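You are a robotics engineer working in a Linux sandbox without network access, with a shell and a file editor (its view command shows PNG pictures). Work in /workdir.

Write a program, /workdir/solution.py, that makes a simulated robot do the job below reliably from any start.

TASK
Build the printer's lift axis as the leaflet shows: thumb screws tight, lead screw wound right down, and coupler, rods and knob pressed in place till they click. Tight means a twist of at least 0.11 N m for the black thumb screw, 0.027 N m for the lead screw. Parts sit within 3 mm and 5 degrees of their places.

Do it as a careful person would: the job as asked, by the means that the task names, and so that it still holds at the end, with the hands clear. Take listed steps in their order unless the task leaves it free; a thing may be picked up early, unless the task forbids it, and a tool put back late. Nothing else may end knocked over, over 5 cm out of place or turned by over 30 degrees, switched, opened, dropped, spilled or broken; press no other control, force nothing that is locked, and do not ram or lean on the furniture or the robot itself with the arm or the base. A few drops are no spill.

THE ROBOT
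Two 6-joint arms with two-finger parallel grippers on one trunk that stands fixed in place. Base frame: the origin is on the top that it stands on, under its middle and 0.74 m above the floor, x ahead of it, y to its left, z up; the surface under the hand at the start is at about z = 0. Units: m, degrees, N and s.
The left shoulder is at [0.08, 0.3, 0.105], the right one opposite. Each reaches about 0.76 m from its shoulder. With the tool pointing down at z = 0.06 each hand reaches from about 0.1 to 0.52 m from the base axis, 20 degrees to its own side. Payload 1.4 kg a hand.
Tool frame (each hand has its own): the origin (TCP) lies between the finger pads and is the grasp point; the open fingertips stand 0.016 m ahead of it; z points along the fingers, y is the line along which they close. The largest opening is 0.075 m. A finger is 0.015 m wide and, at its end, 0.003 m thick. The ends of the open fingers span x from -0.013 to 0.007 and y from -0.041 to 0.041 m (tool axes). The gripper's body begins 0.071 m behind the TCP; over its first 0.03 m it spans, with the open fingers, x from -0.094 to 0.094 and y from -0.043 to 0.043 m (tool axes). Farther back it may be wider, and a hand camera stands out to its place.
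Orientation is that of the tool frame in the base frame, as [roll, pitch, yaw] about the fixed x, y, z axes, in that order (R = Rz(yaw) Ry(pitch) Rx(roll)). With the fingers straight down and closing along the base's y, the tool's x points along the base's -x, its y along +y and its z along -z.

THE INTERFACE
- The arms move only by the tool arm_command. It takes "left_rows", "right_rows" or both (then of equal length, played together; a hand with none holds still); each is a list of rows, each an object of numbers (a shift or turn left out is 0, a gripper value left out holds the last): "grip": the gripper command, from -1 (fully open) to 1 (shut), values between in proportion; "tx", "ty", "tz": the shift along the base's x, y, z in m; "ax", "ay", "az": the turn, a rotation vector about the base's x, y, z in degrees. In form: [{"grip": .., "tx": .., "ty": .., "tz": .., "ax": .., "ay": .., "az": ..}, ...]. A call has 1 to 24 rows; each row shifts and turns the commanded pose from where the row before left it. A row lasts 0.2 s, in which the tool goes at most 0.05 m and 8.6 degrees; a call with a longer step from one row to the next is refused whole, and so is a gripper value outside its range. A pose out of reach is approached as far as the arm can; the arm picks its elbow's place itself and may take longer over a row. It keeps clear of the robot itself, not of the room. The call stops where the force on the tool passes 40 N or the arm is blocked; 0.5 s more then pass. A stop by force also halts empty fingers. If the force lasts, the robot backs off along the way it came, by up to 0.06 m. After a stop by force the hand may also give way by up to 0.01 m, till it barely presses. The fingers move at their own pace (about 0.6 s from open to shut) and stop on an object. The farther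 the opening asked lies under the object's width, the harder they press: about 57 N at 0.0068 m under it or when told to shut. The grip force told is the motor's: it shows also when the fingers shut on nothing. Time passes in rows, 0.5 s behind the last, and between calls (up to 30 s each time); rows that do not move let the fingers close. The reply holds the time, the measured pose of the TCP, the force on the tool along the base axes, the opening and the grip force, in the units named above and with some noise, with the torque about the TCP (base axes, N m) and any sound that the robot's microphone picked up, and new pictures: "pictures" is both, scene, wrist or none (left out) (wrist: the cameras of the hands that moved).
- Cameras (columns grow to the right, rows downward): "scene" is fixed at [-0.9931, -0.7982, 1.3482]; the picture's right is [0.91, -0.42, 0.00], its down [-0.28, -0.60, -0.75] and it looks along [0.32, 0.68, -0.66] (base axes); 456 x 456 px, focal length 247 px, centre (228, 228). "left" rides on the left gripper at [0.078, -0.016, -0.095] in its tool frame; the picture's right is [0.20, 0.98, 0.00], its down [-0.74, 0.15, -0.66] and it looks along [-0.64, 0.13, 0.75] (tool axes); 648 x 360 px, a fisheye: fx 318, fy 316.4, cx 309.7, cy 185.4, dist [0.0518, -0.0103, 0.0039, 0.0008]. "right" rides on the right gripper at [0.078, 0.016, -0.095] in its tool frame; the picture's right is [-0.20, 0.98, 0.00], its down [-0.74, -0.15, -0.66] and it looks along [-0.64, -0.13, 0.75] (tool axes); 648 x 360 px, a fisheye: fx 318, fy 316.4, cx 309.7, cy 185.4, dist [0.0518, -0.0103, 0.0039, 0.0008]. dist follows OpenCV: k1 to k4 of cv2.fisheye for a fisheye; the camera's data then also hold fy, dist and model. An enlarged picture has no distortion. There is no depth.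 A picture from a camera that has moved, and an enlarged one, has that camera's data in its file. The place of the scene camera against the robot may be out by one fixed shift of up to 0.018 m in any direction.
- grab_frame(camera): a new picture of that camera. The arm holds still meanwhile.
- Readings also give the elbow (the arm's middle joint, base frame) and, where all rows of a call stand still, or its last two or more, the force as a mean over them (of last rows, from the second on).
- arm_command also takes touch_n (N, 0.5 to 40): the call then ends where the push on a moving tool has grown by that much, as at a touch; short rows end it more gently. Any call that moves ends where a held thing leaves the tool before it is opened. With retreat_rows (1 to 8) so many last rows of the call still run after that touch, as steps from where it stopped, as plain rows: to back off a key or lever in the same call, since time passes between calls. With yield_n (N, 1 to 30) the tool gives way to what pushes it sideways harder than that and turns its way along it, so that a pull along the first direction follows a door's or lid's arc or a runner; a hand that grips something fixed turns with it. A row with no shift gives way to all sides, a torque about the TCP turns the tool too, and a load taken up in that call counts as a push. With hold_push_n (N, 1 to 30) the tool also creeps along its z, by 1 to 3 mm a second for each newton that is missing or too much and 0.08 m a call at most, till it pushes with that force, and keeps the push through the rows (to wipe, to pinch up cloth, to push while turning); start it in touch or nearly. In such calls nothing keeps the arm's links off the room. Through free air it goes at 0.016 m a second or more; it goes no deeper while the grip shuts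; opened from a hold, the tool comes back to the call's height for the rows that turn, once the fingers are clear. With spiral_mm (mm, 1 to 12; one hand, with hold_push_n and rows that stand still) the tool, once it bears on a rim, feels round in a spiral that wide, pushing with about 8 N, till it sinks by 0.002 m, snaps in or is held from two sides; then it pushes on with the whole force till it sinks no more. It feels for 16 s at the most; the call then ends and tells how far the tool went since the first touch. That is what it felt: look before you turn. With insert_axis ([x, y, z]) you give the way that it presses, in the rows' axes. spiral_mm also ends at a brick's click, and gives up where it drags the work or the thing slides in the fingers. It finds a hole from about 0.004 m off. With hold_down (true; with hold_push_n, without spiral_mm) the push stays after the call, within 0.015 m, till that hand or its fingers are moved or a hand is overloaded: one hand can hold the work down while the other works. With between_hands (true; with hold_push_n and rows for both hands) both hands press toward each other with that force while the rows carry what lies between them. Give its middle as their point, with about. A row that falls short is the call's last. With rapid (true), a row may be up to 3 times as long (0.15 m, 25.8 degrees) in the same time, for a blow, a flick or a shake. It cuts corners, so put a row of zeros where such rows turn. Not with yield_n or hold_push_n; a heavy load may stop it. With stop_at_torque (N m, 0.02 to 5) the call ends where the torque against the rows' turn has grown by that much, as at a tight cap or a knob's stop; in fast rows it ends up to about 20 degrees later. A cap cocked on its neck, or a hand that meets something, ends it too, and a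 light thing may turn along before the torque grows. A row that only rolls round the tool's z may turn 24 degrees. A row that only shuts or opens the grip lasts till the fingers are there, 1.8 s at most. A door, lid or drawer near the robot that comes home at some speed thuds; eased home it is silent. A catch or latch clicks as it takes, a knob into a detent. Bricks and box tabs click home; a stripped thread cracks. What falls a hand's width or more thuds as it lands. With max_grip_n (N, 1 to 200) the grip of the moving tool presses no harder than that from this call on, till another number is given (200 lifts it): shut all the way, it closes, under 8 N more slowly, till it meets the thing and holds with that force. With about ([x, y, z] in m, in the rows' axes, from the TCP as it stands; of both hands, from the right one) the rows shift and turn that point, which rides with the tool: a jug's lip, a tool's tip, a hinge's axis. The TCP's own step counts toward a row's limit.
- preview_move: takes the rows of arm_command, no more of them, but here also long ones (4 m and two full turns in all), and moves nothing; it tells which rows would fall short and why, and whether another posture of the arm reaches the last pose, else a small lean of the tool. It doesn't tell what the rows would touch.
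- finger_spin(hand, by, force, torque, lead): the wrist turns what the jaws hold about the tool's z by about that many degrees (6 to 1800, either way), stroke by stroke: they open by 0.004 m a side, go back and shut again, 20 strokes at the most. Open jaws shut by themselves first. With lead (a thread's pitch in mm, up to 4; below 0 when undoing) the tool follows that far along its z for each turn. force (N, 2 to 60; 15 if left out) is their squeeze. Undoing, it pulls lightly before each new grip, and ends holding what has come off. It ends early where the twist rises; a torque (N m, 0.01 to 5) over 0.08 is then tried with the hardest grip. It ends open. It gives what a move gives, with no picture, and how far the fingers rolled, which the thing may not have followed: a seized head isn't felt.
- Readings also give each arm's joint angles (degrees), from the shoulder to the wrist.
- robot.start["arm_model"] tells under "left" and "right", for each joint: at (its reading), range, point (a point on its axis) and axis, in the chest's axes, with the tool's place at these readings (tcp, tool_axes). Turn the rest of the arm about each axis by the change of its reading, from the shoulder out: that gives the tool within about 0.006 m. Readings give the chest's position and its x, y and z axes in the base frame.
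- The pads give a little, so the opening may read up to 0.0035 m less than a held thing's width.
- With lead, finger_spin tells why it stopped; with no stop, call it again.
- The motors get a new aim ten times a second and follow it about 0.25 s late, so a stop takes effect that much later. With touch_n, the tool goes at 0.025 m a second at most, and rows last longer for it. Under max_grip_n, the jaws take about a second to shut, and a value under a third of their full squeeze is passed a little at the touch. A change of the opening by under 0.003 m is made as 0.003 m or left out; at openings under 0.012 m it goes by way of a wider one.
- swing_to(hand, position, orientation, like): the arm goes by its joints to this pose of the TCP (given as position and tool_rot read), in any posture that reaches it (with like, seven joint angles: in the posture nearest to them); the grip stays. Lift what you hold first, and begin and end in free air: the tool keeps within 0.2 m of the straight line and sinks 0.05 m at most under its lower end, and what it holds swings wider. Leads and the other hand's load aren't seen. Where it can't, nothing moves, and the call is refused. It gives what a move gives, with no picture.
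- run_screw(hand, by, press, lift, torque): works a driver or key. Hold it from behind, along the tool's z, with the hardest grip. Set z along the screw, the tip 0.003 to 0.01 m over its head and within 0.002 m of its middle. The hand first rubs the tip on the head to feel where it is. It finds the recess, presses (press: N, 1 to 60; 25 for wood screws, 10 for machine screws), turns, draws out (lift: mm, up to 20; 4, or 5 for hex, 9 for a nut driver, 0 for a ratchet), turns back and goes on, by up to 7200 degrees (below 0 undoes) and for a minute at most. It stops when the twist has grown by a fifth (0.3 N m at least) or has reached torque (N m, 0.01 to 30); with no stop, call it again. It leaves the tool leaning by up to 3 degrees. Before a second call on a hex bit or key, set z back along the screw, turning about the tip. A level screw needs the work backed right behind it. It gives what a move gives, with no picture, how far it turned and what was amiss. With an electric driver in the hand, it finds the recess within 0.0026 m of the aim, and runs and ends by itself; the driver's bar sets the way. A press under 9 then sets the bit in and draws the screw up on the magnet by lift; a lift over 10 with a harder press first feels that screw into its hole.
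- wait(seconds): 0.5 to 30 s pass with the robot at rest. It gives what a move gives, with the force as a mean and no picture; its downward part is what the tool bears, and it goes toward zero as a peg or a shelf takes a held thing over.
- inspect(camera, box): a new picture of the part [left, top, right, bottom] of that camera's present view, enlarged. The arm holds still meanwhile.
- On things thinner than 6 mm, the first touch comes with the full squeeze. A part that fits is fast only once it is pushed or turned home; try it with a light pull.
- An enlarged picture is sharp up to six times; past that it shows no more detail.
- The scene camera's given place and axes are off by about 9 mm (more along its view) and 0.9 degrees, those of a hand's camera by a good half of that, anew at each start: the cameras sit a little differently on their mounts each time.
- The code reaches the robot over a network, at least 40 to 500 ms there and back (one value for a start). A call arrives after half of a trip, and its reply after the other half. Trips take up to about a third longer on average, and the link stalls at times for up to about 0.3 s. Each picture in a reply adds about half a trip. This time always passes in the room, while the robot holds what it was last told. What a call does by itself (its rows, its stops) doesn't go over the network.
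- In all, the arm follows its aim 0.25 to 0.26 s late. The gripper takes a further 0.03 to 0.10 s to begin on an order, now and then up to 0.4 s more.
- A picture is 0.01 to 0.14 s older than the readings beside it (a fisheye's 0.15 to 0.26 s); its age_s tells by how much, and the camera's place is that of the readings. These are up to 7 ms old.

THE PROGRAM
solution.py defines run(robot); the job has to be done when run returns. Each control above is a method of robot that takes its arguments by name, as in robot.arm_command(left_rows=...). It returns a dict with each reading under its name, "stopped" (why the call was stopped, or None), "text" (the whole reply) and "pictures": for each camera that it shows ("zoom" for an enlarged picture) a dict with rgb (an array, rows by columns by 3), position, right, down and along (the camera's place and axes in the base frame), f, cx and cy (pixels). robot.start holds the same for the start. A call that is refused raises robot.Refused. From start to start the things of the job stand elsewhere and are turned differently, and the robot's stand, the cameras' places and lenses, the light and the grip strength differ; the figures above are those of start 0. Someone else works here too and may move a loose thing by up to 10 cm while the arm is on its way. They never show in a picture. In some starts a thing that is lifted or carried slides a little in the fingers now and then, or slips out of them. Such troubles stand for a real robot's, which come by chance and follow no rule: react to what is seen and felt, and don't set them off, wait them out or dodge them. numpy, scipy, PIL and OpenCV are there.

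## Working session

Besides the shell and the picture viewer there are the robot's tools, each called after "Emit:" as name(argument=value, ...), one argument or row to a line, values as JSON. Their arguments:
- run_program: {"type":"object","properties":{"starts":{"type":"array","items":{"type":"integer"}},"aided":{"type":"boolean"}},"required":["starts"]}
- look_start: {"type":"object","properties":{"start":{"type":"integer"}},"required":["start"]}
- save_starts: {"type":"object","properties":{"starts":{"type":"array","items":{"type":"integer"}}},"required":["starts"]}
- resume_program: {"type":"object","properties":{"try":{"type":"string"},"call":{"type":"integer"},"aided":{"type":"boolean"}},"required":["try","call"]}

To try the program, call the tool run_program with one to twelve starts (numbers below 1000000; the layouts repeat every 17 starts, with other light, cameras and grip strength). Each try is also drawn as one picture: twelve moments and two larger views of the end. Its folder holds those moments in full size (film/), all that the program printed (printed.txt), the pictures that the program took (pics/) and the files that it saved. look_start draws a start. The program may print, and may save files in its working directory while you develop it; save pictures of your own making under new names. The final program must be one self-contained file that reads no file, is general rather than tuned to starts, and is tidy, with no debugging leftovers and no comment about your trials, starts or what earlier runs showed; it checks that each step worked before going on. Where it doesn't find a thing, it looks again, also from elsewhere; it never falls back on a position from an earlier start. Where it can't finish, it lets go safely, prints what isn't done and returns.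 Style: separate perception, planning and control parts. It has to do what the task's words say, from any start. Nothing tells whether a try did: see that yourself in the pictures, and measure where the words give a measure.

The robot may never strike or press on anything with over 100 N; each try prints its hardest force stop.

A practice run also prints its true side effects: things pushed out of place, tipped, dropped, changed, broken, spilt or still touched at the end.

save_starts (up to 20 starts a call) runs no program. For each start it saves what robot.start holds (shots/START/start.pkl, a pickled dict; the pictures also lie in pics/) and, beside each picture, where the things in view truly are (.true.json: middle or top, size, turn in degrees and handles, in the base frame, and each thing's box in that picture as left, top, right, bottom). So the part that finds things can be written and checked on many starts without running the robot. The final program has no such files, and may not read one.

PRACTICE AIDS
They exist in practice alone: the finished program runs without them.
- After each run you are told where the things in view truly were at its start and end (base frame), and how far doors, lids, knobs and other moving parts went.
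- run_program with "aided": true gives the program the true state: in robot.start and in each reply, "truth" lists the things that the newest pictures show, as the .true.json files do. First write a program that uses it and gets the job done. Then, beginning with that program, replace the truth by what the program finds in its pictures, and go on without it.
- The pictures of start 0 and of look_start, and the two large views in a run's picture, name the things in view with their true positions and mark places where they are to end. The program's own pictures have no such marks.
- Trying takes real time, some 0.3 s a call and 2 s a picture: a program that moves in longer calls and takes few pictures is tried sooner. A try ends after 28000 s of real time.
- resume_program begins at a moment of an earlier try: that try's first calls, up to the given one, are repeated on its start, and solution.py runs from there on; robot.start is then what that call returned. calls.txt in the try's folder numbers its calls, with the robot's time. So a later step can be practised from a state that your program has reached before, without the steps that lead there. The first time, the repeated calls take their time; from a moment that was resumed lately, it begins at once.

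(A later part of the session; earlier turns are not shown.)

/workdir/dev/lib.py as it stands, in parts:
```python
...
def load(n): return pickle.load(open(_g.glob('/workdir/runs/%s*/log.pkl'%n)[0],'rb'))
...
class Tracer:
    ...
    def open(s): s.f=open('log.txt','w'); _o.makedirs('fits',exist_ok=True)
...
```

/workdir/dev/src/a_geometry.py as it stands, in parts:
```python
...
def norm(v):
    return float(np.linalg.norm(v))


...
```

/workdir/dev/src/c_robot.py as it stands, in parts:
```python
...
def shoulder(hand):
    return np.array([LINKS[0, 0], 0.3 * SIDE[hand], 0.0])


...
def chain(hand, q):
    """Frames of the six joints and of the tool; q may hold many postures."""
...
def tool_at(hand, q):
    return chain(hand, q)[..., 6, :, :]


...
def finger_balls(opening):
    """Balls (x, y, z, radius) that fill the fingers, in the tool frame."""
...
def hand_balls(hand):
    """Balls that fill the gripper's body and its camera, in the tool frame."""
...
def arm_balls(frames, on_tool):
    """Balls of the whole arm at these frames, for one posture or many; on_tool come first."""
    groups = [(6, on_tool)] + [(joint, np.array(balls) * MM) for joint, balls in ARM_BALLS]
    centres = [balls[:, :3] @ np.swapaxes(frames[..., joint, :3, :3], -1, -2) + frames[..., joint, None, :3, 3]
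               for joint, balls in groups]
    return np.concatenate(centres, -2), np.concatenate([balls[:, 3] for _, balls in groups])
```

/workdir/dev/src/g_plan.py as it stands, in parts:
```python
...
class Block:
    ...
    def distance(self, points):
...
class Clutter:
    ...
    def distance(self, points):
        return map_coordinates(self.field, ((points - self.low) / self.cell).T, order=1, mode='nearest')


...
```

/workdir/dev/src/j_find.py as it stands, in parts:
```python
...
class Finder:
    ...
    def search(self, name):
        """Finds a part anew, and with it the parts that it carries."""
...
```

```bash
cd /workdir/dev; cp harness.py ../solution.py; cat harness.py; cat exp.py; cat lib.py; cat ed.py; cat lg; cat plancheck.py
```

```text
import sys; sys.path.insert(0,'/workdir/dev')
from exp import *
@guarded
def run(robot):
    x=setup(robot);x.run();TRACE.say('END',note(x))
"""dev helpers for aided experiments"""
from lib import *
class X_: pass
def setup(robot):
    TRACE.open();x=Job(robot);TRACE.link=x.link;TRACE.truth=robot.start.get('truth',[]);TRACE.seen.append(TRACE.truth);TRACE.note=note
    return x
def layout_truth(s):
    import glob;u=[]
    for f in sorted(glob.glob('/workdir/shots/%d/pics/*.true.json'%(s%17))):
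        d=json.load(open(f));d=d if isinstance(d,list) else d.get('things',d)
        u+=[t for t in d if not any(t['name']==v['name'] and norm(np.subtract(t['centre'],v['centre']))<0.005 for v in u)]
    return u
def all_truth():
    u=[]
    for d in TRACE.seen[::-1]:
        for k in set(t['name'] for t in d):
            have=[v for v in u if v['name']==k];most=2 if k in('black thumb screw','guide rod','stop sleeve','brass bushing','leaflet') else 1
            for t in d:
                if t['name']==k and sum(v['name']==k for v in u)<most and not any(norm(np.subtract(t['centre'],v['centre']))<0.02 for v in have): u.append(t)
    return u
def true_pose(t):
    k=TRUE[t['name']];T=on_table(*t['centre'][:2],t['yaw']+90*(k=='strap'),t['centre'][2])@turn(Y,t['tilt'])
    return T@shift(*-middle_of(k))
def from_truth(x,truth):
    b=x.belief;x.planner.clutter=[]
    for t in truth:
        if t['name'] in TRUE:
            k=TRUE[t['name']];n=k
            if k in('screw','rod','sleeve','bushing'): n=k+(' 2' if k+' 1' in b.local else ' 1')
            if k=='foot' and k in b.local: continue
            T=true_pose(t)
            if t['tilt']==0 and k not in('rod','lead screw','screw'): T[2,3]=0
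            b.put(n,'base',T,resting_doubts(n,T)[0]*6)
        elif t['name']=='leaflet': x.planner.clutter.append(Block(on_table(*t['centre'][:2],t['yaw'],t['centre'][2]),np.array(t['size'])/2))
        else: x.planner.clutter.append(Block(on_table(*t['centre'][:2],t['yaw'],t['centre'][2]),np.array(t['size'])/2))
    if not any(t['name']=='leaflet' for t in truth): x.planner.clutter.append(Block(shift(0.6,0.3,0.13),(0.1,0.45,0.135)))
    L=b.pose('lead screw');b.put('stand','base',on_table(L[0,3],L[1,3],90),spread([2,2,0.2],[0.1,0.1,0.5]))
def lift(x):
    for h in HANDS:
        a=x.arms[h];p=a.pose()[:3,3]
        a.glide(shift(p[0],p[1],0.14)@turn(Y,-3)@frame(a.pose()[:3,:3]),rest=0);a.glide(shift(p[0]-0.01,p[1],0.23)@turn(Y,-20)@frame(a.pose()[:3,:3]),pace=1,rest=0)
        a.glide(shift(min(p[0],0.26),p[1],0.23)@frame(a.pose()[:3,:3]),pace=1,rest=0)
def calibrate(x,h,n=7):
    b=x.belief;x.eyes.measure_fingers(h)
    F=b.pose('foot')[:3,3]+[0,0,0.02];sp=x.planner.space(h)
    P=viewing_poses(b.local[camera_of(h)],F,[0.2,0.26,0.32],[40,50,60,70,80],np.arange(0,360,10),[14],[-25,0,25]);q,g=sp.postures(P,6)
    ok=(g>=0.0299)&(P[:,2,3]>0.115)&(P[:,0,3]<0.33);q=q[ok];P=P[ok];w=np.array([1,1,1,1,1,0.6])
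    first=np.argmax(P[:,2,3]-0.001*np.linalg.norm(q-x.arms[h].joints(),axis=1));ch=[first]
    while len(ch)<n: ch.append(np.argmax(cdist(q*w,q[ch]*w).min(1)))
    order=[ch.pop(0)]
    while ch: order.append(ch.pop(int(np.argmin(cdist(q[[order[-1]]],q[ch])[0]))))
    for k,i in enumerate(order):
        x.hands.travel(h,q[i],0.028)
        if k==0:
            v=x.eyes.wide(h);T=b.relative(camera_of(h),'foot')[0]
            m=(likeness('teal',v.tones(cv2.blur(v.smooth,(3,3))))>0.5).astype(np.uint8);_,lab,stt,cen=cv2.connectedComponentsWithStats(m)
            c0=v.project(apply(T,[0,0,0.02]));j=1+np.argmax(stt[1:,4]/(100+np.linalg.norm(cen[1:]-c0,axis=1)))
            G=frame(Rotation.from_rotvec(np.cross(v.rays(c0),v.rays(cen[j]))).as_matrix())@T
            b.constrain(camera_of(h),'foot',G,np.linalg.inv(spread(6,10)))
        x.eyes.measure(h,'foot')
    report(x,h)
def report(x,h):
    b=x.belief;TRACE.say(h,'errors',b.errors[h].round(2).tolist(),'mount',b.local[camera_of(h)][:3,3].round(4),'sd',np.sqrt(np.diag(b.relative('base',h)[2])).round(4))
def truth_of(x,name):
    p=apply(x.belief.pose(name),middle_of(name));c=[t for t in TRACE.truth if TRUE.get(t['name'])==kind_of(name)]
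    if not c: return None
    t=min(c,key=lambda t:norm(t['centre']-p));return (t['centre'],t['yaw'],t['tilt'],'est',p.round(4).tolist(),round(yaw_of(x.belief.pose(name)),1),round(lean_of(x.belief.pose(name)),1))
def snap(x,h,name,tag):
    b=x.belief;T=b.relative(camera_of(h),name)[0];c=corners_of(shape_of(name));v=x.eyes.close(h,apply(T,c+0.012*np.sign(c-middle_of(name))))
    if v is not None: cv2.imwrite(tag+'.jpg',v.rgb[::-1,::-1,::-1])

def save(x,name):
    r=x.link.robot;x.link.robot=None;pickle.dump((x,TRACE.calls),open(name+'.ck','wb'));x.link.robot=r;TRACE.say('CHECKPOINT',name,TRACE.calls)
def restore(robot,run,name):
    TRACE.open();x,TRACE.calls=pickle.load(open(rundir(run)+'/'+name+'.ck','rb'));x.link.robot=robot;TRACE.note=note;TRACE.link=x.link;TRACE.truth=robot.start.get('truth',[])
    return patch(x)
def guarded(f):
    import traceback
    def run(robot):
        try: f(robot)
        except Exception: TRACE.say('CRASH',traceback.format_exc());print(traceback.format_exc()[-300:])
    return run
def steps(x,names):
    for n in names:
        for k in range(3):
            try:
                if n not in x.belief.local: raise Missing(n)
                h=x.belief.parent[n] if x.belief.parent[n] in HANDS else x.job.fetch(n);break
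            except Missing as e: TRACE.say('MISSING',e);x.job.finder.search(n)
            except Setback as e: TRACE.say('SETBACK',e)
        else: raise Setback('gave up')
        save(x,'held '+n)
        x.job.put(h,n,SEATS[n]);TRACE.say('truth',n,truth_of(x,n),truth_of(x,'foot'))
        save(x,n)
def note(j):
    """true misfits of the parts on the foot (newest truth)"""
    tr=all_truth();F=[t for t in tr if t['name']=='axis foot'];out=[]
    if not F or 'foot' not in j.belief.local: return ''
    F=F[0];T=on_table(*F['centre'][:2],F['yaw'])
    if abs(wrap(yaw_of(j.belief.pose('foot'))-F['yaw']))>90: T=T@turn(Z,180)
    for n in [n for n in SEATS if j.belief.parent.get(n)=='foot'][-2:]:
        p=apply(T@SEATS[n].pose,middle_of(n));c=[t for t in tr if TRUE.get(t['name'])==kind_of(n)]
        if c: t=min(c,key=lambda t:norm(t['centre']-p));out.append('%s %s/%d'%(n,((t['centre']-p)*1e3).round().astype(int).tolist(),t['tilt']))
    if len(j.steps)>1 and j.steps[0][0].startswith('turn the foot'): compare(j)
    return 'foot %s %d | '%(F['centre'][:2],F['yaw'])+' | '.join(out)
def compare(x):
    b=x.belief;tr=all_truth();out=[]
    for n in b.parts():
        p=apply(b.pose(n),middle_of(n));c=[t for t in tr if TRUE.get(t['name'])==kind_of(n)]
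        if c: t=min(c,key=lambda t:norm(t['centre']-p));out.append('%s %s %d/%d'%(n,((p-t['centre'])*1e3).round().astype(int).tolist(),lean_of(b.pose(n)),t['tilt']))
    TRACE.say('COMPARE',' | '.join(out),'ABSENT',[n for n in SEATS if n not in b.local])
def ck(run,n=None):
    f=rundir(run)+'/%s.ck'%n if n else sorted(__import__('glob').glob(rundir(run)+'/*.ck'))[-1]
    x,_=pickle.load(open(f,'rb'));return patch(x)
def patch(x):
    if not hasattr(x.belief,'unlucky'): x.belief.unlucky={h:[] for h in HANDS}
    if not hasattr(x.finder,'disturbed'): x.finder.disturbed=set()
    return x
import glob as _g, os as _o, pickle, time, json, sys, resource, traceback
for _f in sorted(_g.glob('/workdir/dev/src/*.py')):
    exec(compile(open(_f).read(), _f, 'exec'))
np.set_printoptions(precision=4, suppress=True, linewidth=200)
from mont import mont
def load(n): return pickle.load(open(_g.glob('/workdir/runs/%s*/log.pkl'%n)[0],'rb'))
def cam_pose(p): return frame(Rotation.from_matrix(np.array([p['right'],p['down'],p['along']]).T).as_matrix(),p['position'])
def tool_pose(s,h): return frame(Rotation.from_euler('xyz',s[h+'_tool_rot'],degrees=True).as_matrix(),s[h+'_position'])
def tint0(rgb):
    t=tones_of(cv2.blur(rgb,(5,5)))[::4,::4].reshape(-1,3)
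    m=(t[:,0]>0.05)&(t[:,0]<0.45)&(t[:,1]<-0.25)&(t[:,1]>-0.8)&(t[:,2]>3.8)
    return np.median(t[m,:2],0) if m.sum()>50 else np.array([0.22,-0.45])
def draw(img,view,outline,T,col=(0,255,0),k=1):
    for p in view.project(apply(T,outline.points)):
        if np.abs(p).max()<5000: cv2.circle(img,(int(round(((p[0]+.5)*k-.5)*8)),int(round(((p[1]+.5)*k-.5)*8))),8,col,-1,cv2.LINE_AA,3)
    return img
def show(ims,cols,size=None,flip=True,name='/tmp/a.png'):
    cv2.imwrite(name,mont([np.ascontiguousarray(i[::-1,::-1,::-1] if flip else i[...,::-1]) for i in ims],cols,size))
class Tracer:
    """dev only: text log + pickled fits"""
    def __init__(s): s.f=None; s.n=0; s.link=None; s.calls=0; s.keep=True; s.quiet=(); s.seen=[]; s.note=lambda j:''
    def open(s): s.f=open('log.txt','w'); _o.makedirs('fits',exist_ok=True)
    def say(s,*a):
        if s.f: print('[%d %.0f]'%(s.calls,s.link.clock() if s.link else 0),*a,file=s.f,flush=True)
    def __call__(s,what,**k):
        if not s.f or what in s.quiet: return
        if what=='call':
            s.calls+=1;r=k['reply']
            s.last=r
            if 'truth' in r:
                s.truth=r['truth']
                if s.truth: s.seen.append(s.truth)
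            extra=[l for l in r.get('text','').splitlines() if not l.startswith(('clock','left_','right_','chest','left joints','right joints','stops so far','stopped in')) and k['control'] not in('inspect','grab_frame')]
            if extra or r.get('stopped'): s.say('  reply',k['control'],{a:b for a,b in k['arguments'].items() if 'rows' not in a},r.get('stopped'),extra)
        elif what=='settle':
            s.settles=getattr(s,'settles',[])+[k]
        elif what=='settled':
            if len(s.settles)>=5 and norm(s.settles[-1]['miss'])>1.0: s.say('SETTLE',[u['miss'].tolist() for u in s.settles],'dq',s.settles[-1]['dq'],'q',k['q'].round(),'F',k['F'])
            s.settles=[]
        elif what=='step':
            j=k['job'];s.link=j.link;s.say('STEP',k['title'],'cpu %.0f rss %d'%(time.process_time(),resource.getrusage(0).ru_maxrss/1e3),s.note(j))
            r=j.link.robot;j.link.robot=None;pickle.dump((j,s.calls),open('%04d.ck'%s.calls,'wb'));j.link.robot=r
        elif what=='mishap':
            e=k['error'];s.say('MISHAP',type(e).__name__,e,[f.name for f in traceback.extract_tb(e.__traceback__)][1:] if isinstance(e,Setback) else traceback.format_exc())
        elif what=='survey': pickle.dump(dict(shots=k['shots'],b=s.link.belief.__dict__,truth=s.seen),open('log.pkl','wb'))
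        elif what=='fit':
            f=k['fit'];d=to_twist(inverse(k['guess'])@f.pose)*[1e3,1e3,1e3,57.3,57.3,57.3]
            s.say('fit#%d'%s.n,k['hand'],k['name'],'sup %.2f n %d surprise %.1f'%(f.support,f.samples,k['surprise']),'' if k['good'] else 'BAD',d.round(1))
            if s.keep:
                v=k['view'];px=lambda T:v.project(apply(T,k['outline_at'](T).points))
                cv2.imwrite('fits/%d.jpg'%s.n,v.rgb[...,::-1],[cv2.IMWRITE_JPEG_QUALITY,97])
                pickle.dump(dict(name=k['name'],hand=k['hand'],guess=k['guess'],prior=k['prior'],pose=f.pose,info=f.information,sup=f.support,px=px(f.pose),px0=px(k['guess']),lens=(v.focal,v.centre,v.dist,v.table_tint),
                    around=[(n,inverse(s.link.belief.pose(camera_of(k['hand'])))@s.link.belief.pose(n)) for n in list(s.link.belief.local)+list(HANDS)],open={h:s.link.opening(h) for h in HANDS},cam=s.link.belief.pose(camera_of(k['hand'])),q=s.link.belief.reading[k['hand']],play=s.link.belief.play[k['hand']]),open('fits/%d.pkl'%s.n,'wb'))
            s.n+=1
        else: s.say(what,*['%s=%s'%(a,np.round(b,4) if isinstance(b,(np.ndarray,float)) else b) for a,b in k.items()])
TRACE=Tracer()
def rundir(n): return sorted(_g.glob('/workdir/runs/%s*'%n))[0]
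def getfit(run,i):
    d=rundir(run);f=pickle.load(open(f'{d}/fits/{i}.pkl','rb'));rgb=cv2.imread(f'{d}/fits/{i}.jpg')[...,::-1];fo,c,dist,tint=f['lens']
    f['view']=View(dict(rgb=rgb,f=fo[0],fy=fo[1],cx=c[0]+.5,cy=c[1]+.5,dist=dist,model='fisheye' if dist is not None else ''),tint);return f
def fit_around(f):
    others=[(shape_of(n),T) for n,T in f['around'] if n!=f['name'] and kind_of(n) in SHAPES and norm(T[:3,3]-f['pose'][:3,3])<0.2]
    return others,[(finger_bodies(f['open'][n]),T) for n,T in f['around'] if n in HANDS]
TRUE={'axis foot':'foot','lift motor':'motor','motor strap':'strap','black thumb screw':'screw','shaft coupler':'coupler','guide rod':'rod','stop sleeve':'sleeve','lift carriage':'carriage','brass bushing':'bushing','lead screw':'lead screw','top block':'top block','jog knob':'knob'}
def path(f): return '/workdir/dev/'+(f if '/' in f or not f[1]=='_' else 'src/'+f)+('' if f.endswith('.py') else '.py')
def sub(f,*pairs):
    p=path(f);s=open(p).read()
    for a,b in zip(pairs[::2],pairs[1::2]):
        assert s.count(a)==1,(s.count(a),a)
        s=s.replace(a,b)
    open(p,'w').write(s)
def cut(f,a,b,new):
    p=path(f);s=open(p).read()
    assert s.count(a)==1,(s.count(a),a)
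    i=s.index(a);j=s.index(b,i+1) if b else len(s);open(p,'w').write(s[:i]+new+s[j:])
#!/bin/bash
# lg RUN [from-regex] : log without good fits
f=$(ls -d /workdir/runs/$1* | head -1)/log.txt
awk -v r="${2:-.}" '$0~r{p=1} p' $f | grep -vE "^ +[~^]+$|^Traceback|^  File .*(exp|solution).py" | awk '!/fit#/ || /BAD/' | cut -c1-${W:-230}
from exp import *
class R: pass
for s in map(int,sys.argv[1:]):
    r=R();r.start=pickle.load(open(f'/workdir/shots/{s}/start.pkl','rb'));x=setup(r);b=x.belief
    truth=layout_truth(s);from_truth(x,truth);out=[]
    for n,seat in SEATS.items():
        if n not in b.local: out.append(n+':ABSENT');b.put(n,'foot',seat.pose,spread(1,1));continue
        t=time.time();m=x.planner.transfer(n,seat)
        if m:
            c,sp,hh=x.planner.leaving(m.hand,n,m.seat,m.hold,m.grasp[None])
            out.append('%s:%s %.1f t%.0f f%.0f (%.1fs)'%(n[:4]+'*'*(m.seat is not seat),m.hand[0],m.cost,180-lean_of(m.grasp),(hh[0]-seat.rest*(not seat.push))*1e3,time.time()-t))
        else: out.append(n[:4]+':NONE')
        b.put(n,'foot',seat.pose,spread(1,1))
        if seat.thread:
            t=time.time();b.local[n]=moved(seat.pose,seat.rest*Z);w=x.planner.strokes(n,seat);b.local[n]=seat.pose
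            out.append('wind %s t%.0f %d (%.1fs)'%(w[0][0],180-lean_of(w[1]),10*(len(w[2])-1),time.time()-t) if w else 'wind NONE')
    print(s,' | '.join(out))
```

```bash
cd /workdir/dev; cat > t1.py <<'E'
from exp import *
import pickle
d=pickle.load(open('/workdir/runs/041_start16/prev.pkl','rb'))
print(len(d))
for q,g,t,q1 in d[:6]: print(q.round(1),round(g*1e3),repr(t[:400]))
import collections
print(collections.Counter(('body' in t) for q,g,t,q1 in d))
E
python3 t1.py
```

```text
1500
[ 50.    0.7 124.3  65.  -11.5  -5.1] 29 'every row is in reach'
[130.4 -45.1 131.8  75.2  13.4 -62.3] 44 'every row is in reach'
[  3.8  14.7 115.1  77.   -8.9  16.5] 39 'every row is in reach'
[ 43.4 -34.9 134.9  82.8  -1.1 102.8] 13 'every row is in reach'
[ -59.    -0.8  117.1   58.7   25.9 -104.3] 44 'every row is in reach'
[-37.8 -19.3 139.1  54.9 -13.9 -16.9] -4 'every row is in reach'
Counter({False: 1257, True: 243})
```

```bash
cd /workdir/dev; cat > t1.py <<'E'
from exp import *
import pickle,re
d=pickle.load(open('/workdir/runs/041_start16/prev.pkl','rb'))
import collections
print(collections.Counter(re.sub(r'[0-9.]+','N',t) for q,g,t,q1 in d).most_common(8))
print([t for q,g,t,q1 in d if 'body' in t][:5])
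G=np.array([g for q,g,t,q1 in d])*1e3;B=np.array(['body' in t for q,g,t,q1 in d])
for lo in range(-20,60,5):
    m=(G>=lo)&(G<lo+5);print(lo,m.sum(),B[m].sum())
E
python3 t1.py; ls /workdir/runs/041_start16; cat /workdir/runs/041_start16/solution.py 2>/dev/null | head -60
```

```text
[('every row is in reach', 1256), ("left hand would fall short: row N (row N: the arm would meet the robot's body; short by N m and N degrees; no clear posture reaches the last pose from here)", 80), ("left hand would fall short: row N (row N: the arm would meet the robot's body; short by N m and N degrees; no clear posture reaches the last pose from here; it does with the tool turned by [-N, N, N] degrees about the base axes)", 40), ("left hand would fall short: row N (row N: the arm would meet the robot's body; short by N m and N degrees; no clear posture reaches the last pose from here; it does with the tool turned by [-N, N, -N] degrees about the base axes)", 29), ("left hand would fall short: row N (row N: the arm would meet the robot's body; short by N m and N degrees; no clear posture reaches the last pose from here; it does with the tool turned by [N, N, -N] degrees about the base axes)", 26), ("left hand would fall short: row N (row N: the arm would meet the robot's body; short by N m and N degrees; no clear posture reaches the last pose from here; it does with the tool turned by [N, N, N] degrees about the base axes)", 22), ("left hand would fall short: row N, N (row N: the arm would meet the robot's body; short by N m and N degrees; no clear posture reaches the last pose from here)", 15), ("left hand would fall short: row N (row N: the arm would meet the robot's body; short by N m and N degrees; no clear posture reaches the last pose from here; it does with the tool turned by [-N,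 -N, -N] degrees about the base axes)", 15)]
["left hand would fall short: row 10 (row 10: the arm would meet the robot's body; short by 0.009 m and 2.0 degrees; no clear posture reaches the last pose from here; it does with the tool turned by [-3.0, 30.0, 2.0] degrees about the base axes)", "left hand would fall short: row 10 (row 10: the arm would meet the robot's body; short by 0.014 m and 2.0 degrees; no clear posture reaches the last pose from here; it does with the tool turned by [-13.0, 7.0, 0.0] degrees about the base axes)", "left hand would fall short: row 9, 10 (row 9: the arm would meet the robot's body; short by 0.009 m and 2.0 degrees; no clear posture reaches the last pose from here; it does with the tool turned by [-14.0, -3.0, -4.0] degrees about the base axes)", "left hand would fall short: row 10 (row 10: the arm would meet the robot's body; short by 0.021 m and 8.0 degrees; no clear posture reaches the last pose from here)", "left hand would fall short: row 10 (row 10: the arm would meet the robot's body; short by 0.009 m and 3.0 degrees; no clear posture reaches the last pose from here)"]
-20 0 0
-15 0 0
-10 0 0
-5 155 81
0 171 61
5 145 36
10 168 30
15 139 16
20 153 9
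25 146 9
30 137 1
35 163 0
40 123 0
45 0 0
50 0 0
55 0 0
calls.txt
film
film.png
fits
log.txt
prev.pkl
printed.txt
solution.py
import sys; sys.path.insert(0,'/workdir/dev')
from exp import *
@guarded
def run(robot):
    x=restore(robot,'036_start16','0117');x.link.take(robot.start);b=x.belief;h='left';a=x.hands.arms[h]
    on=np.vstack([finger_balls(x.link.opening(h)),hand_balls(h)]);n=len(on)
    def gap(q):
        c,rad=arm_balls(chain(h,q),on);return min((cdist(c[:n],c[n:n+7])-rad[:n,None]-rad[n:n+7]).min(),min((B.distance(c[:n])-rad[:n]).min() for B in TRUNK))
    print(b.reading[h].round(1),gap(b.reading[h]),x.link.opening(h),robot.start['left_position'])
    a.find_aim();a.glide(moved(a.pose(),[0.02,0.02,0.03]));x.hands.park('left');x.hands.open_to(h,0.055);a.find_aim()
    on=np.vstack([finger_balls(0.055),hand_balls(h)])
    rng=np.random.default_rng(0);out=[];here=x.link.read_pose(h);q0=b.reading[h];t0=time.time()
    while len(out)<1500:
        if len(out)%5<4:
            r=rng.uniform(0.06,0.2);an=np.radians(rng.uniform(-90,100));p=shoulder(h)+[r*np.cos(an),r*np.sin(an),rng.uniform(0.02,0.15)]
        else:
            r=rng.uniform(0.06,0.2);an=np.radians(rng.uniform(-10,80));p=np.array([r*np.cos(an),r*np.sin(an),rng.uniform(0.03,0.2)])
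        T=shift(*p)@turn([*rng.normal(size=2),0],rng.uniform(0,45))@turn(Z,rng.uniform(0,360))@DOWN
        q=solve_joints(h,T)
        if np.isnan(q).any() or (q<LOWEST+3).any() or (q>HIGHEST-3).any() or wrist_reach(q)<0.055: continue
        g=gap(q)
        if not -0.005<g<0.045: continue
        for _ in range(40):
            q1=q+rng.uniform([-30,-10,-30,-25,0,0],[30,15,0,0,0,0])
            if (q1>LOWEST+3).all() and (q1<HIGHEST-3).all() and gap(q1)>0.06 and min(gap(u) for u in np.linspace(q1,q,8))>g-0.0001 and min(gap(u) for u in np.linspace(q0,q1,12))>0.05: break
        else: continue
        P=tool_at(h,np.vstack([np.linspace(q0,q1,7)[1:],np.linspace(q1,q,5)[1:]]));P=[here,*P]
        try: r=robot.preview_move(left_rows=[row_between(A,B) for A,B in zip(P,P[1:])])
        except robot.Refused as e: r={'text':'REF '+str(e)}
        out.append((q,g,r['text'],q1))
    pickle.dump(out,open('prev.pkl','wb'));print(time.time()-t0)
```

```bash
cd /workdir/dev; cat > t1.py <<'E'
from exp import *
import pickle,re
d=pickle.load(open('/workdir/runs/041_start16/prev.pkl','rb'));h='left'
Q=np.array([q for q,g,t,q1 in d]);B=np.array(['body' in t for q,g,t,q1 in d])
F=finger_balls(0.055);H=hand_balls(h);on=np.vstack([F,H]);n=len(on)
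c,rad=arm_balls(chain(h,Q),on)
groups={'tips':np.where(on[:,2]>-0.01)[0],'fing':np.where((on[:,2]<=-0.01)&(np.arange(n)<len(F)-4))[0],'heel':np.arange(len(F)-4,len(F)),'racks':len(F)+np.arange(15),'rails':len(F)+15+np.arange(8),'body':len(F)+23+np.arange(3),'bar':len(F)+26+np.arange(4),'cam':[n-1],'wrist':n+np.array([12,13]),'fore':n+np.arange(8,12)}
print(len(rad)-n)
G={}
for gn,ix in groups.items():
    for j in range(7): G[gn,'own%d'%j]=(np.linalg.norm(c[:,ix]-c[:,n+j,None],axis=-1)-rad[ix]-rad[n+j]).min(1)
    for j in (0,1,2,4): G[gn,'T%d'%j]=(TRUNK[j].distance(c[:,ix].reshape(-1,3)).reshape(len(Q),-1)-rad[ix]).min(1)
keys=[k for k in G if k[0] not in('fore',)];A=np.array([G[k] for k in keys]).T*1e3
# largest margin for each pair with no false alarms
for i,k in enumerate(keys):
    m=A[~B,i].min()
    if (A[B,i]<m).sum()>3: print(k,'pass-min %.0f'%m,'explains',(A[B,i]<m).sum())
ex=(A<A[~B].min(0)).any(1);print('explained',ex[B].sum(),'of',B.sum())
T=tool_at(h,Q)
for i in np.where(B&~ex)[0][:40]:
    o=np.argsort(A[i])[:3];print(Q[i].round(),(T[i,:3,3]-shoulder(h)).round(3),[(keys[j],round(A[i,j])) for j in o],re.search(r'short by [^;]*',d[i][2]).group(0))
E
python3 t1.py
```

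```text
14
('tips', 'own0') pass-min 11 explains 7
('tips', 'own1') pass-min -0 explains 4
('tips', 'own2') pass-min 2 explains 7
('tips', 'own3') pass-min 39 explains 10
('tips', 'own4') pass-min 81 explains 5
('tips', 'T2') pass-min 6 explains 7
('fing', 'own0') pass-min 28 explains 25
('fing', 'own1') pass-min -1 explains 17
('fing', 'own2') pass-min -3 explains 4
('fing', 'T2') pass-min 20 explains 25
('fing', 'T4') pass-min 15 explains 10
('heel', 'own0') pass-min 26 explains 5
('heel', 'own1') pass-min 2 explains 7
('heel', 'own2') pass-min 2 explains 6
('heel', 'T2') pass-min 24 explains 5
('heel', 'T4') pass-min 22 explains 7
('racks', 'own1') pass-min 13 explains 9
('racks', 'T4') pass-min 43 explains 10
('rails', 'own1') pass-min 2 explains 10
('rails', 'own2') pass-min 0 explains 7
('rails', 'T4') pass-min 41 explains 7
('body', 'own5') pass-min 102 explains 7
('body', 'T4') pass-min 71 explains 10
('wrist', 'T4') pass-min 125 explains 8
explained 93 of 243
[ 45. -37. 136.  79.  -2.  39.] [0.038 0.085 0.096] [(('fing', 'own2'), 1), (('tips', 'own2'), 3), (('fing', 'own1'), 4)] short by 0.009 m and 2.0 degrees
[108.   2. 134.  79.   9. -32.] [0.023 0.09  0.066] [(('fing', 'own1'), 9), (('tips', 'own1'), 10), (('tips', 'T2'), 15)] short by 0.009 m and 2.0 degrees
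[118. -31. 143.  78.  33. 115.] [-0.     0.124  0.061] [(('fing', 'own1'), 5), (('fing', 'own2'), 16), (('rails', 'own1'), 16)] short by 0.021 m and 8.0 degrees
[-89. -26. 144.  59.  -2.  55.] [ 0.044 -0.132  0.038] [(('tips', 'T4'), 10), (('wrist', 'T0'), 25), (('fing', 'own2'), 31)] short by 0.009 m and 3.0 degrees
[-71.  -3. 134.  79.  11.  42.] [ 0.024 -0.079  0.06 ] [(('fing', 'own1'), 11), (('tips', 'own1'), 12), (('tips', 'T2'), 18)] short by 0.021 m and 4.0 degrees
[-42. -46. 145.  66.  -4.  45.] [ 0.111 -0.044  0.07 ] [(('fing', 'own2'), 5), (('fing', 'own1'), 8), (('rails', 'own2'), 10)] short by 0.013 m and 3.0 degrees
[ -71.  -32.  147.   63.   -1. -103.] [ 0.007 -0.15   0.038] [(('heel', 'own2'), 14), (('fing', 'own2'), 18), (('rails', 'own2'), 20)] short by 0.014 m and 3.0 degrees
[ 25. -39. 138.  81.   2. -97.] [0.121 0.003 0.091] [(('fing', 'own2'), 5), (('fing', 'own1'), 5), (('heel', 'own2'), 9)] short by 0.003 m and 1.0 degrees
[ 37.   9. 135.  72.  -6.  30.] [0.044 0.083 0.032] [(('tips', 'T4'), 3), (('tips', 'T2'), 17), (('cam', 'own3'), 18)] short by 0.011 m and 2.0 degrees
[ 83.  -6. 135.  80. -20. -63.] [-0.011  0.088  0.058] [(('fing', 'own2'), 8), (('tips', 'own2'), 10), (('tips', 'T4'), 15)] short by 0.026 m and 6.0 degrees
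[ 14. -21. 135.  57. -24.  -6.] [0.143 0.1   0.074] [(('cam', 'own1'), 2), (('cam', 'own2'), 3), (('cam', 'own3'), 7)] short by 0.004 m and 1.0 degrees
[-81. -31. 138.  79. -24. -45.] [ 0.051 -0.072  0.083] [(('fing', 'own2'), 8), (('tips', 'own2'), 11), (('cam', 'own1'), 12)] short by 0.004 m and 1.0 degrees
[ 117.  -45.  155.   56.    4. -105.] [-0.023  0.16   0.037] [(('rails', 'own2'), 10), (('heel', 'own2'), 16), (('rails', 'own1'), 16)] short by 0.012 m and 2.0 degrees
[-41. -32. 140.  76.  20.  52.] [ 0.053 -0.075  0.072] [(('fing', 'own1'), -1), (('cam', 'own2'), 9), (('tips', 'own1'), 9)] short by 0.004 m and 1.0 degrees
[ -74.  -17.  139.   79.  -16. -108.] [ 0.034 -0.106  0.045] [(('fing', 'own2'), 11), (('fing', 'own1'), 18), (('heel', 'own2'), 24)] short by 0.031 m and 7.0 degrees
[125.  -8. 141.  64.   6. -70.] [-0.021  0.132  0.023] [(('tips', 'T4'), 1), (('fing', 'T4'), 23), (('fing', 'own1'), 35)] short by 0.014 m and 3.0 degrees
[-80. -23. 144.  59.  -0.  35.] [ 0.047 -0.115  0.034] [(('cam', 'own2'), -1), (('tips', 'T4'), 5), (('cam', 'own3'), 16)] short by 0.017 m and 3.0 degrees
[ 85. -25. 140.  72.  23.  69.] [0.036 0.108 0.056] [(('fing', 'own1'), 13), (('fing', 'own2'), 23), (('rails', 'own1'), 25)] short by 0.006 m and 1.0 degrees
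[-65.  -2. 133.  74.  14.  37.] [ 0.03  -0.099  0.048] [(('cam', 'own3'), 11), (('tips', 'T4'), 13), (('cam', 'own2'), 21)] short by 0.032 m and 6.0 degrees
[116. -31. 149.  59.  27.  76.] [-0.022  0.136  0.028] [(('tips', 'T4'), 11), (('rails', 'own1'), 22), (('fing', 'own1'), 25)] short by 0.022 m and 5.0 degrees
[-72. -13. 138.  72.  -3.  43.] [ 0.065 -0.08   0.051] [(('fing', 'own2'), 16), (('fing', 'own1'), 19), (('tips', 'T4'), 26)] short by 0.018 m and 4.0 degrees
[109. -57. 151.  64.   8. -95.] [0.018 0.15  0.075] [(('heel', 'own2'), 2), (('rails', 'own2'), 3), (('rails', 'own1'), 6)] short by 0.021 m and 5.0 degrees
[ 45. -27. 142.  77. -12.  80.] [0.013 0.121 0.07 ] [(('fing', 'own2'), 2), (('fing', 'own1'), 5), (('heel', 'own1'), 5)] short by 0.008 m and 1.0 degrees
[-35. -62. 145.  67.   8.  51.] [ 0.104 -0.06   0.094] [(('fing', 'own1'), 2), (('fing', 'own2'), 7), (('rails', 'own1'), 10)] short by 0.016 m and 3.0 degrees
[ 76.   0. 132.  74. -15. -26.] [-0.001  0.101  0.052] [(('tips', 'T4'), 11), (('cam', 'own3'), 16), (('cam', 'own1'), 24)] short by 0.026 m and 6.0 degrees
[ 94. -24. 136.  57.   6.  15.] [-0.005  0.162  0.064] [(('cam', 'own2'), -3), (('cam', 'own3'), 1), (('cam', 'own1'), 2)] short by 0.01 m and 1.0 degrees
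[-57. -26. 137.  71.   2. -35.] [ 0.032 -0.107  0.071] [(('fing', 'own2'), 22), (('fing', 'own1'), 23), (('tips', 'own1'), 31)] short by 0.01 m and 3.0 degrees
[-54. -27. 140.  75.   4. -85.] [ 0.021 -0.121  0.064] [(('fing', 'own1'), 11), (('fing', 'own2'), 13), (('heel', 'own2'), 17)] short by 0.021 m and 3.0 degrees
[-62.  -8. 141.  59.  18. -48.] [-0.014 -0.153  0.034] [(('tips', 'T4'), 21), (('fing', 'T4'), 30), (('fing', 'own1'), 47)] short by 0.003 m and 1.0 degrees
[ 81. -22. 145.  66.  15.  57.] [0.024 0.095 0.029] [(('fing', 'own1'), 6), (('tips', 'T4'), 8), (('cam', 'own2'), 11)] short by 0.005 m and 1.0 degrees
[120. -38. 156.  46.  19. -43.] [0.005 0.157 0.031] [(('fing', 'T4'), 24), (('tips', 'T4'), 25), (('rails', 'own1'), 26)] short by 0.027 m and 6.0 degrees
[125. -23. 145.  75.  38. 100.] [0.002 0.116 0.045] [(('fing', 'own1'), 1), (('rails', 'own1'), 7), (('rails', 'own2'), 16)] short by 0.034 m and 11.0 degrees
[-65. -27. 149.  62. -13.  43.] [ 0.098 -0.053  0.034] [(('rails', 'own2'), 3), (('fing', 'own2'), 4), (('rails', 'own1'), 13)] short by 0.014 m and 3.0 degrees
[-17. -41. 142.  72.  -7. -46.] [ 0.091 -0.038  0.07 ] [(('fing', 'own2'), -1), (('fing', 'own1'), 6), (('rails', 'own2'), 12)] short by 0.014 m and 3.0 degrees
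[101. -41. 139.  77.  16.  45.] [-0.001  0.09   0.085] [(('fing', 'own1'), -1), (('tips', 'own1'), 5), (('cam', 'own3'), 7)] short by 0.007 m and 1.0 degrees
[ 57. -27. 145.  64.   2.  74.] [0.039 0.124 0.035] [(('tips', 'T4'), 8), (('fing', 'own2'), 20), (('rails', 'own2'), 24)] short by 0.015 m and 3.0 degrees
[ 54. -32. 146.  66. -14.  34.] [0.004 0.115 0.057] [(('fing', 'own2'), 5), (('rails', 'own2'), 10), (('fing', 'own1'), 13)] short by 0.028 m and 5.0 degrees
[ 67. -23. 140.  75.  -8.  88.] [-0.018  0.128  0.063] [(('heel', 'own1'), 12), (('fing', 'own1'), 12), (('fing', 'own2'), 13)] short by 0.013 m and 3.0 degrees
[ 48. -25. 140.  69. -10. -39.] [0.066 0.078 0.054] [(('fing', 'own2'), 15), (('cam', 'own1'), 23), (('rails', 'own2'), 25)] short by 0.011 m and 2.0 degrees
[-15. -26. 148.  66.  -2.  68.] [0.107 0.018 0.03 ] [(('fing', 'own2'), 3), (('rails', 'own2'), 6), (('fing', 'own1'), 13)] short by 0.007 m and 1.0 degrees
```

```bash
cd /workdir/dev; cat > t1.py <<'E'
from exp import *
import pickle,re
from scipy.optimize import minimize
d=pickle.load(open('/workdir/runs/041_start16/prev.pkl','rb'));h='left'
Q=np.array([q for q,g,t,q1 in d]);B=np.array(['body' in t for q,g,t,q1 in d])
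F=finger_balls(0.055);H=hand_balls(h);on=np.vstack([F,H]);n=len(on)
fr=chain(h,Q);c,rad=arm_balls(fr,on);c=c[:,:n]*1e3;rad=rad[:n]*1e3
grp=np.r_[np.where(F[:-4,2]>-0.01,0,1),[2]*4,[3]*15,[4]*8,[5]*3,[6]*4,[7]]
P0=c-shoulder(h)*1e3
loc=lambda j:np.einsum('nij,nki->nkj',fr[:,j,:3,:3],c-fr[:,j,None,:3,3]*1e3)
P1,P2=loc(0),loc(1)
def box(P,cen,half):
    o=np.abs(P-cen)-half;return np.sqrt((np.maximum(o,0)**2).sum(-1))+np.minimum(o.max(-1),0)
def parts(p):
    r=rad+np.r_[0,p[14:21]][grp]
    a=np.radians(p[4]);tent=np.maximum(box(P0,0,[p[0],p[1],p[2]]),np.abs(P0[...,1])*np.sin(a)+P0[...,2]*np.cos(a)-p[3])
    l1=box(P1,[p[5],0,p[6]],p[7:10])-20
    l2=np.hypot(np.hypot(P2[...,0],np.maximum(np.abs(P2[...,1])-p[11],0)),np.maximum(0,-P2[...,2]))-p[10]
    tr=np.hypot(c[...,0],c[...,1])-p[12]
    return [(x-r).min(1) for x in (tent,l1,l2,tr)]
def loss(p):
    g=np.min(parts(p),0);return np.logaddexp(0,np.where(B,g,-g)/1.5).mean()+1e-4*(p[14:21]**2).sum()
p=np.array([50,112,74,90,40,15,30,30,30,25,38,5,42,0,0,0,0,0,0,0,0.])
r=minimize(loss,p,method='BFGS',options=dict(eps=0.3,maxiter=60));p=r.x
print(r.fun,p.round(1));G=np.array(parts(p));g=G.min(0)
print('errors',((g<0)!=B).sum(),'which',np.bincount(G.argmin(0)[B]))
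for lo in range(-12,16,2):
    m=(g>=lo)&(g<lo+2);print(lo,m.sum(),B[m].sum())
T=tool_at(h,Q)
for i in np.where(B&(g>3))[0]: print(Q[i].round(),(T[i,:3,3]-shoulder(h)).round(3),G[:,i].round(),re.search(r'row [^;]*;[^;]*',d[i][2]).group(0)[-60:])
q=np.array([[75.6,-1.5,125.5,76.1,9.4,-13.1]])
fr=chain(h,q);on=np.vstack([finger_balls(0.075),H]);c,rad=arm_balls(fr,on);c=c[:,:n]*1e3;rad=rad[:n]*1e3;P0=c-shoulder(h)*1e3;P1,P2=loc(0),loc(1);print(parts(p))
E
time python3 t1.py
```

```text
0.13310964770257688 [ 33.2 106.2  74.1  93.3  32.6  13.4  32.6  28.4  13.9  18.5  32.6   4.6  37.3   0.    1.3  -2.3  -1.1   0.3  -2.2  -0.6  -5. ]
errors 67 which [143  92   3   5]
-12 10 10
-10 25 24
-8 28 27
-6 29 29
-4 43 38
-2 41 23
0 44 15
2 50 11
4 63 8
6 68 4
8 54 2
10 58 1
12 74 0
14 57 0
[-81. -31. 138.  79. -24. -45.] [ 0.051 -0.072  0.083] [  3.  12.  21. 117.] ould meet the robot's body; short by 0.004 m and 1.0 degrees
[ 85. -25. 140.  72.  23.  69.] [0.036 0.108 0.056] [  4.   9.  21. 326.] ould meet the robot's body; short by 0.006 m and 1.0 degrees
[-57. -26. 137.  71.   2. -35.] [ 0.032 -0.107  0.071] [  4.  17.  27. 125.] would meet the robot's body; short by 0.01 m and 3.0 degrees
[-62.  -8. 141.  59.  18. -48.] [-0.014 -0.153  0.034] [ 8. 42. 56. 72.] ould meet the robot's body; short by 0.003 m and 1.0 degrees
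[-60.  -9. 147.  41.  39. -84.] [-0.029 -0.229  0.048] [34. 84. 99. 12.] ould meet the robot's body; short by 0.018 m and 3.0 degrees
[ 21.  -1. 141.  64. -14.  21.] [0.06  0.084 0.025] [ 13.  15.   3. 319.] ould meet the robot's body; short by 0.036 m and 7.0 degrees
[-35.  10. 132.  71.  17.  37.] [ 0.072 -0.08   0.026] [  6.  23.  22. 155.] ould meet the robot's body; short by 0.004 m and 1.0 degrees
[-60.   5. 128.  78.  10.  27.] [ 0.046 -0.096  0.058] [ 3. 32. 15. 88.] would meet the robot's body; short by 0.02 m and 5.0 degrees
[-22. -30. 144.  67.   3. -46.] [ 0.081 -0.076  0.051] [ 26.   4.  13. 139.] ould meet the robot's body; short by 0.008 m and 1.0 degrees
[ 77. -27. 138.  68.  -4. -37.] [0.043 0.114 0.067] [  3.  25.  36. 319.] ould meet the robot's body; short by 0.011 m and 3.0 degrees
[-77.   1. 126.  45.  13. -20.] [ 0.006 -0.256  0.035] [ 96.  98. 107.   5.] ould meet the robot's body; short by 0.019 m and 4.0 degrees
[-71. -34. 150.  54.  15. -44.] [-0.027 -0.147  0.044] [ 3. 23. 34. 79.] ould meet the robot's body; short by 0.014 m and 2.0 degrees
[ 22. -32. 147.  65. -13. -71.] [0.108 0.041 0.034] [ 28.   4.  15. 255.] ould meet the robot's body; short by 0.008 m and 1.0 degrees
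[-48. -29. 155.  55. -20.  95.] [ 0.157 -0.027  0.027] [  8.   9.  25. 177.] ould meet the robot's body; short by 0.007 m and 2.0 degrees
[-65.   9. 123.  50.  39.   6.] [ 0.005 -0.253  0.042] [81. 75. 80.  8.] would meet the robot's body; short by 0.02 m and 3.0 degrees
[ 92. -23. 135.  72.  -4. -53.] [0.019 0.121 0.07 ] [  5.  23.  33. 350.] ould meet the robot's body; short by 0.022 m and 4.0 degrees
[ 58. -21. 136.  74.   4.  39.] [0.038 0.092 0.067] [  8.  11.  21. 315.] ould meet the robot's body; short by 0.005 m and 1.0 degrees
[ 12. -28. 128.  85.   0.  24.] [0.081 0.035 0.117] [ 45.   6.  11. 278.] ould meet the robot's body; short by 0.004 m and 1.0 degrees
[ 28. -15. 142.  73. -26.  43.] [0.024 0.126 0.074] [  4.  11.  21. 337.] ould meet the robot's body; short by 0.011 m and 4.0 degrees
[ 15. -24. 148.  61.  -7.  40.] [0.082 0.072 0.028] [ 28.   5.  20. 305.] ould meet the robot's body; short by 0.006 m and 1.0 degrees
[ 18. -45. 140.  71.   2. -43.] [ 0.114 -0.     0.092] [ 49.   4.  15. 193.] ould meet the robot's body; short by 0.003 m and 0.0 degrees
[-71. -18. 140.  63.   3. -68.] [-0.001 -0.146  0.04 ] [ 6. 35. 46. 78.] ould meet the robot's body; short by 0.008 m and 2.0 degrees
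[  4. -21. 143.  68.  -3. -62.] [ 0.102 -0.022  0.036] [ 34.   4.  14. 194.] ould meet the robot's body; short by 0.006 m and 1.0 degrees
[array([11.5507]), array([48.5295]), array([39.18]), array([343.8262])]
real	0m34.428s
user	0m34.568s
sys	0m0.036s
```

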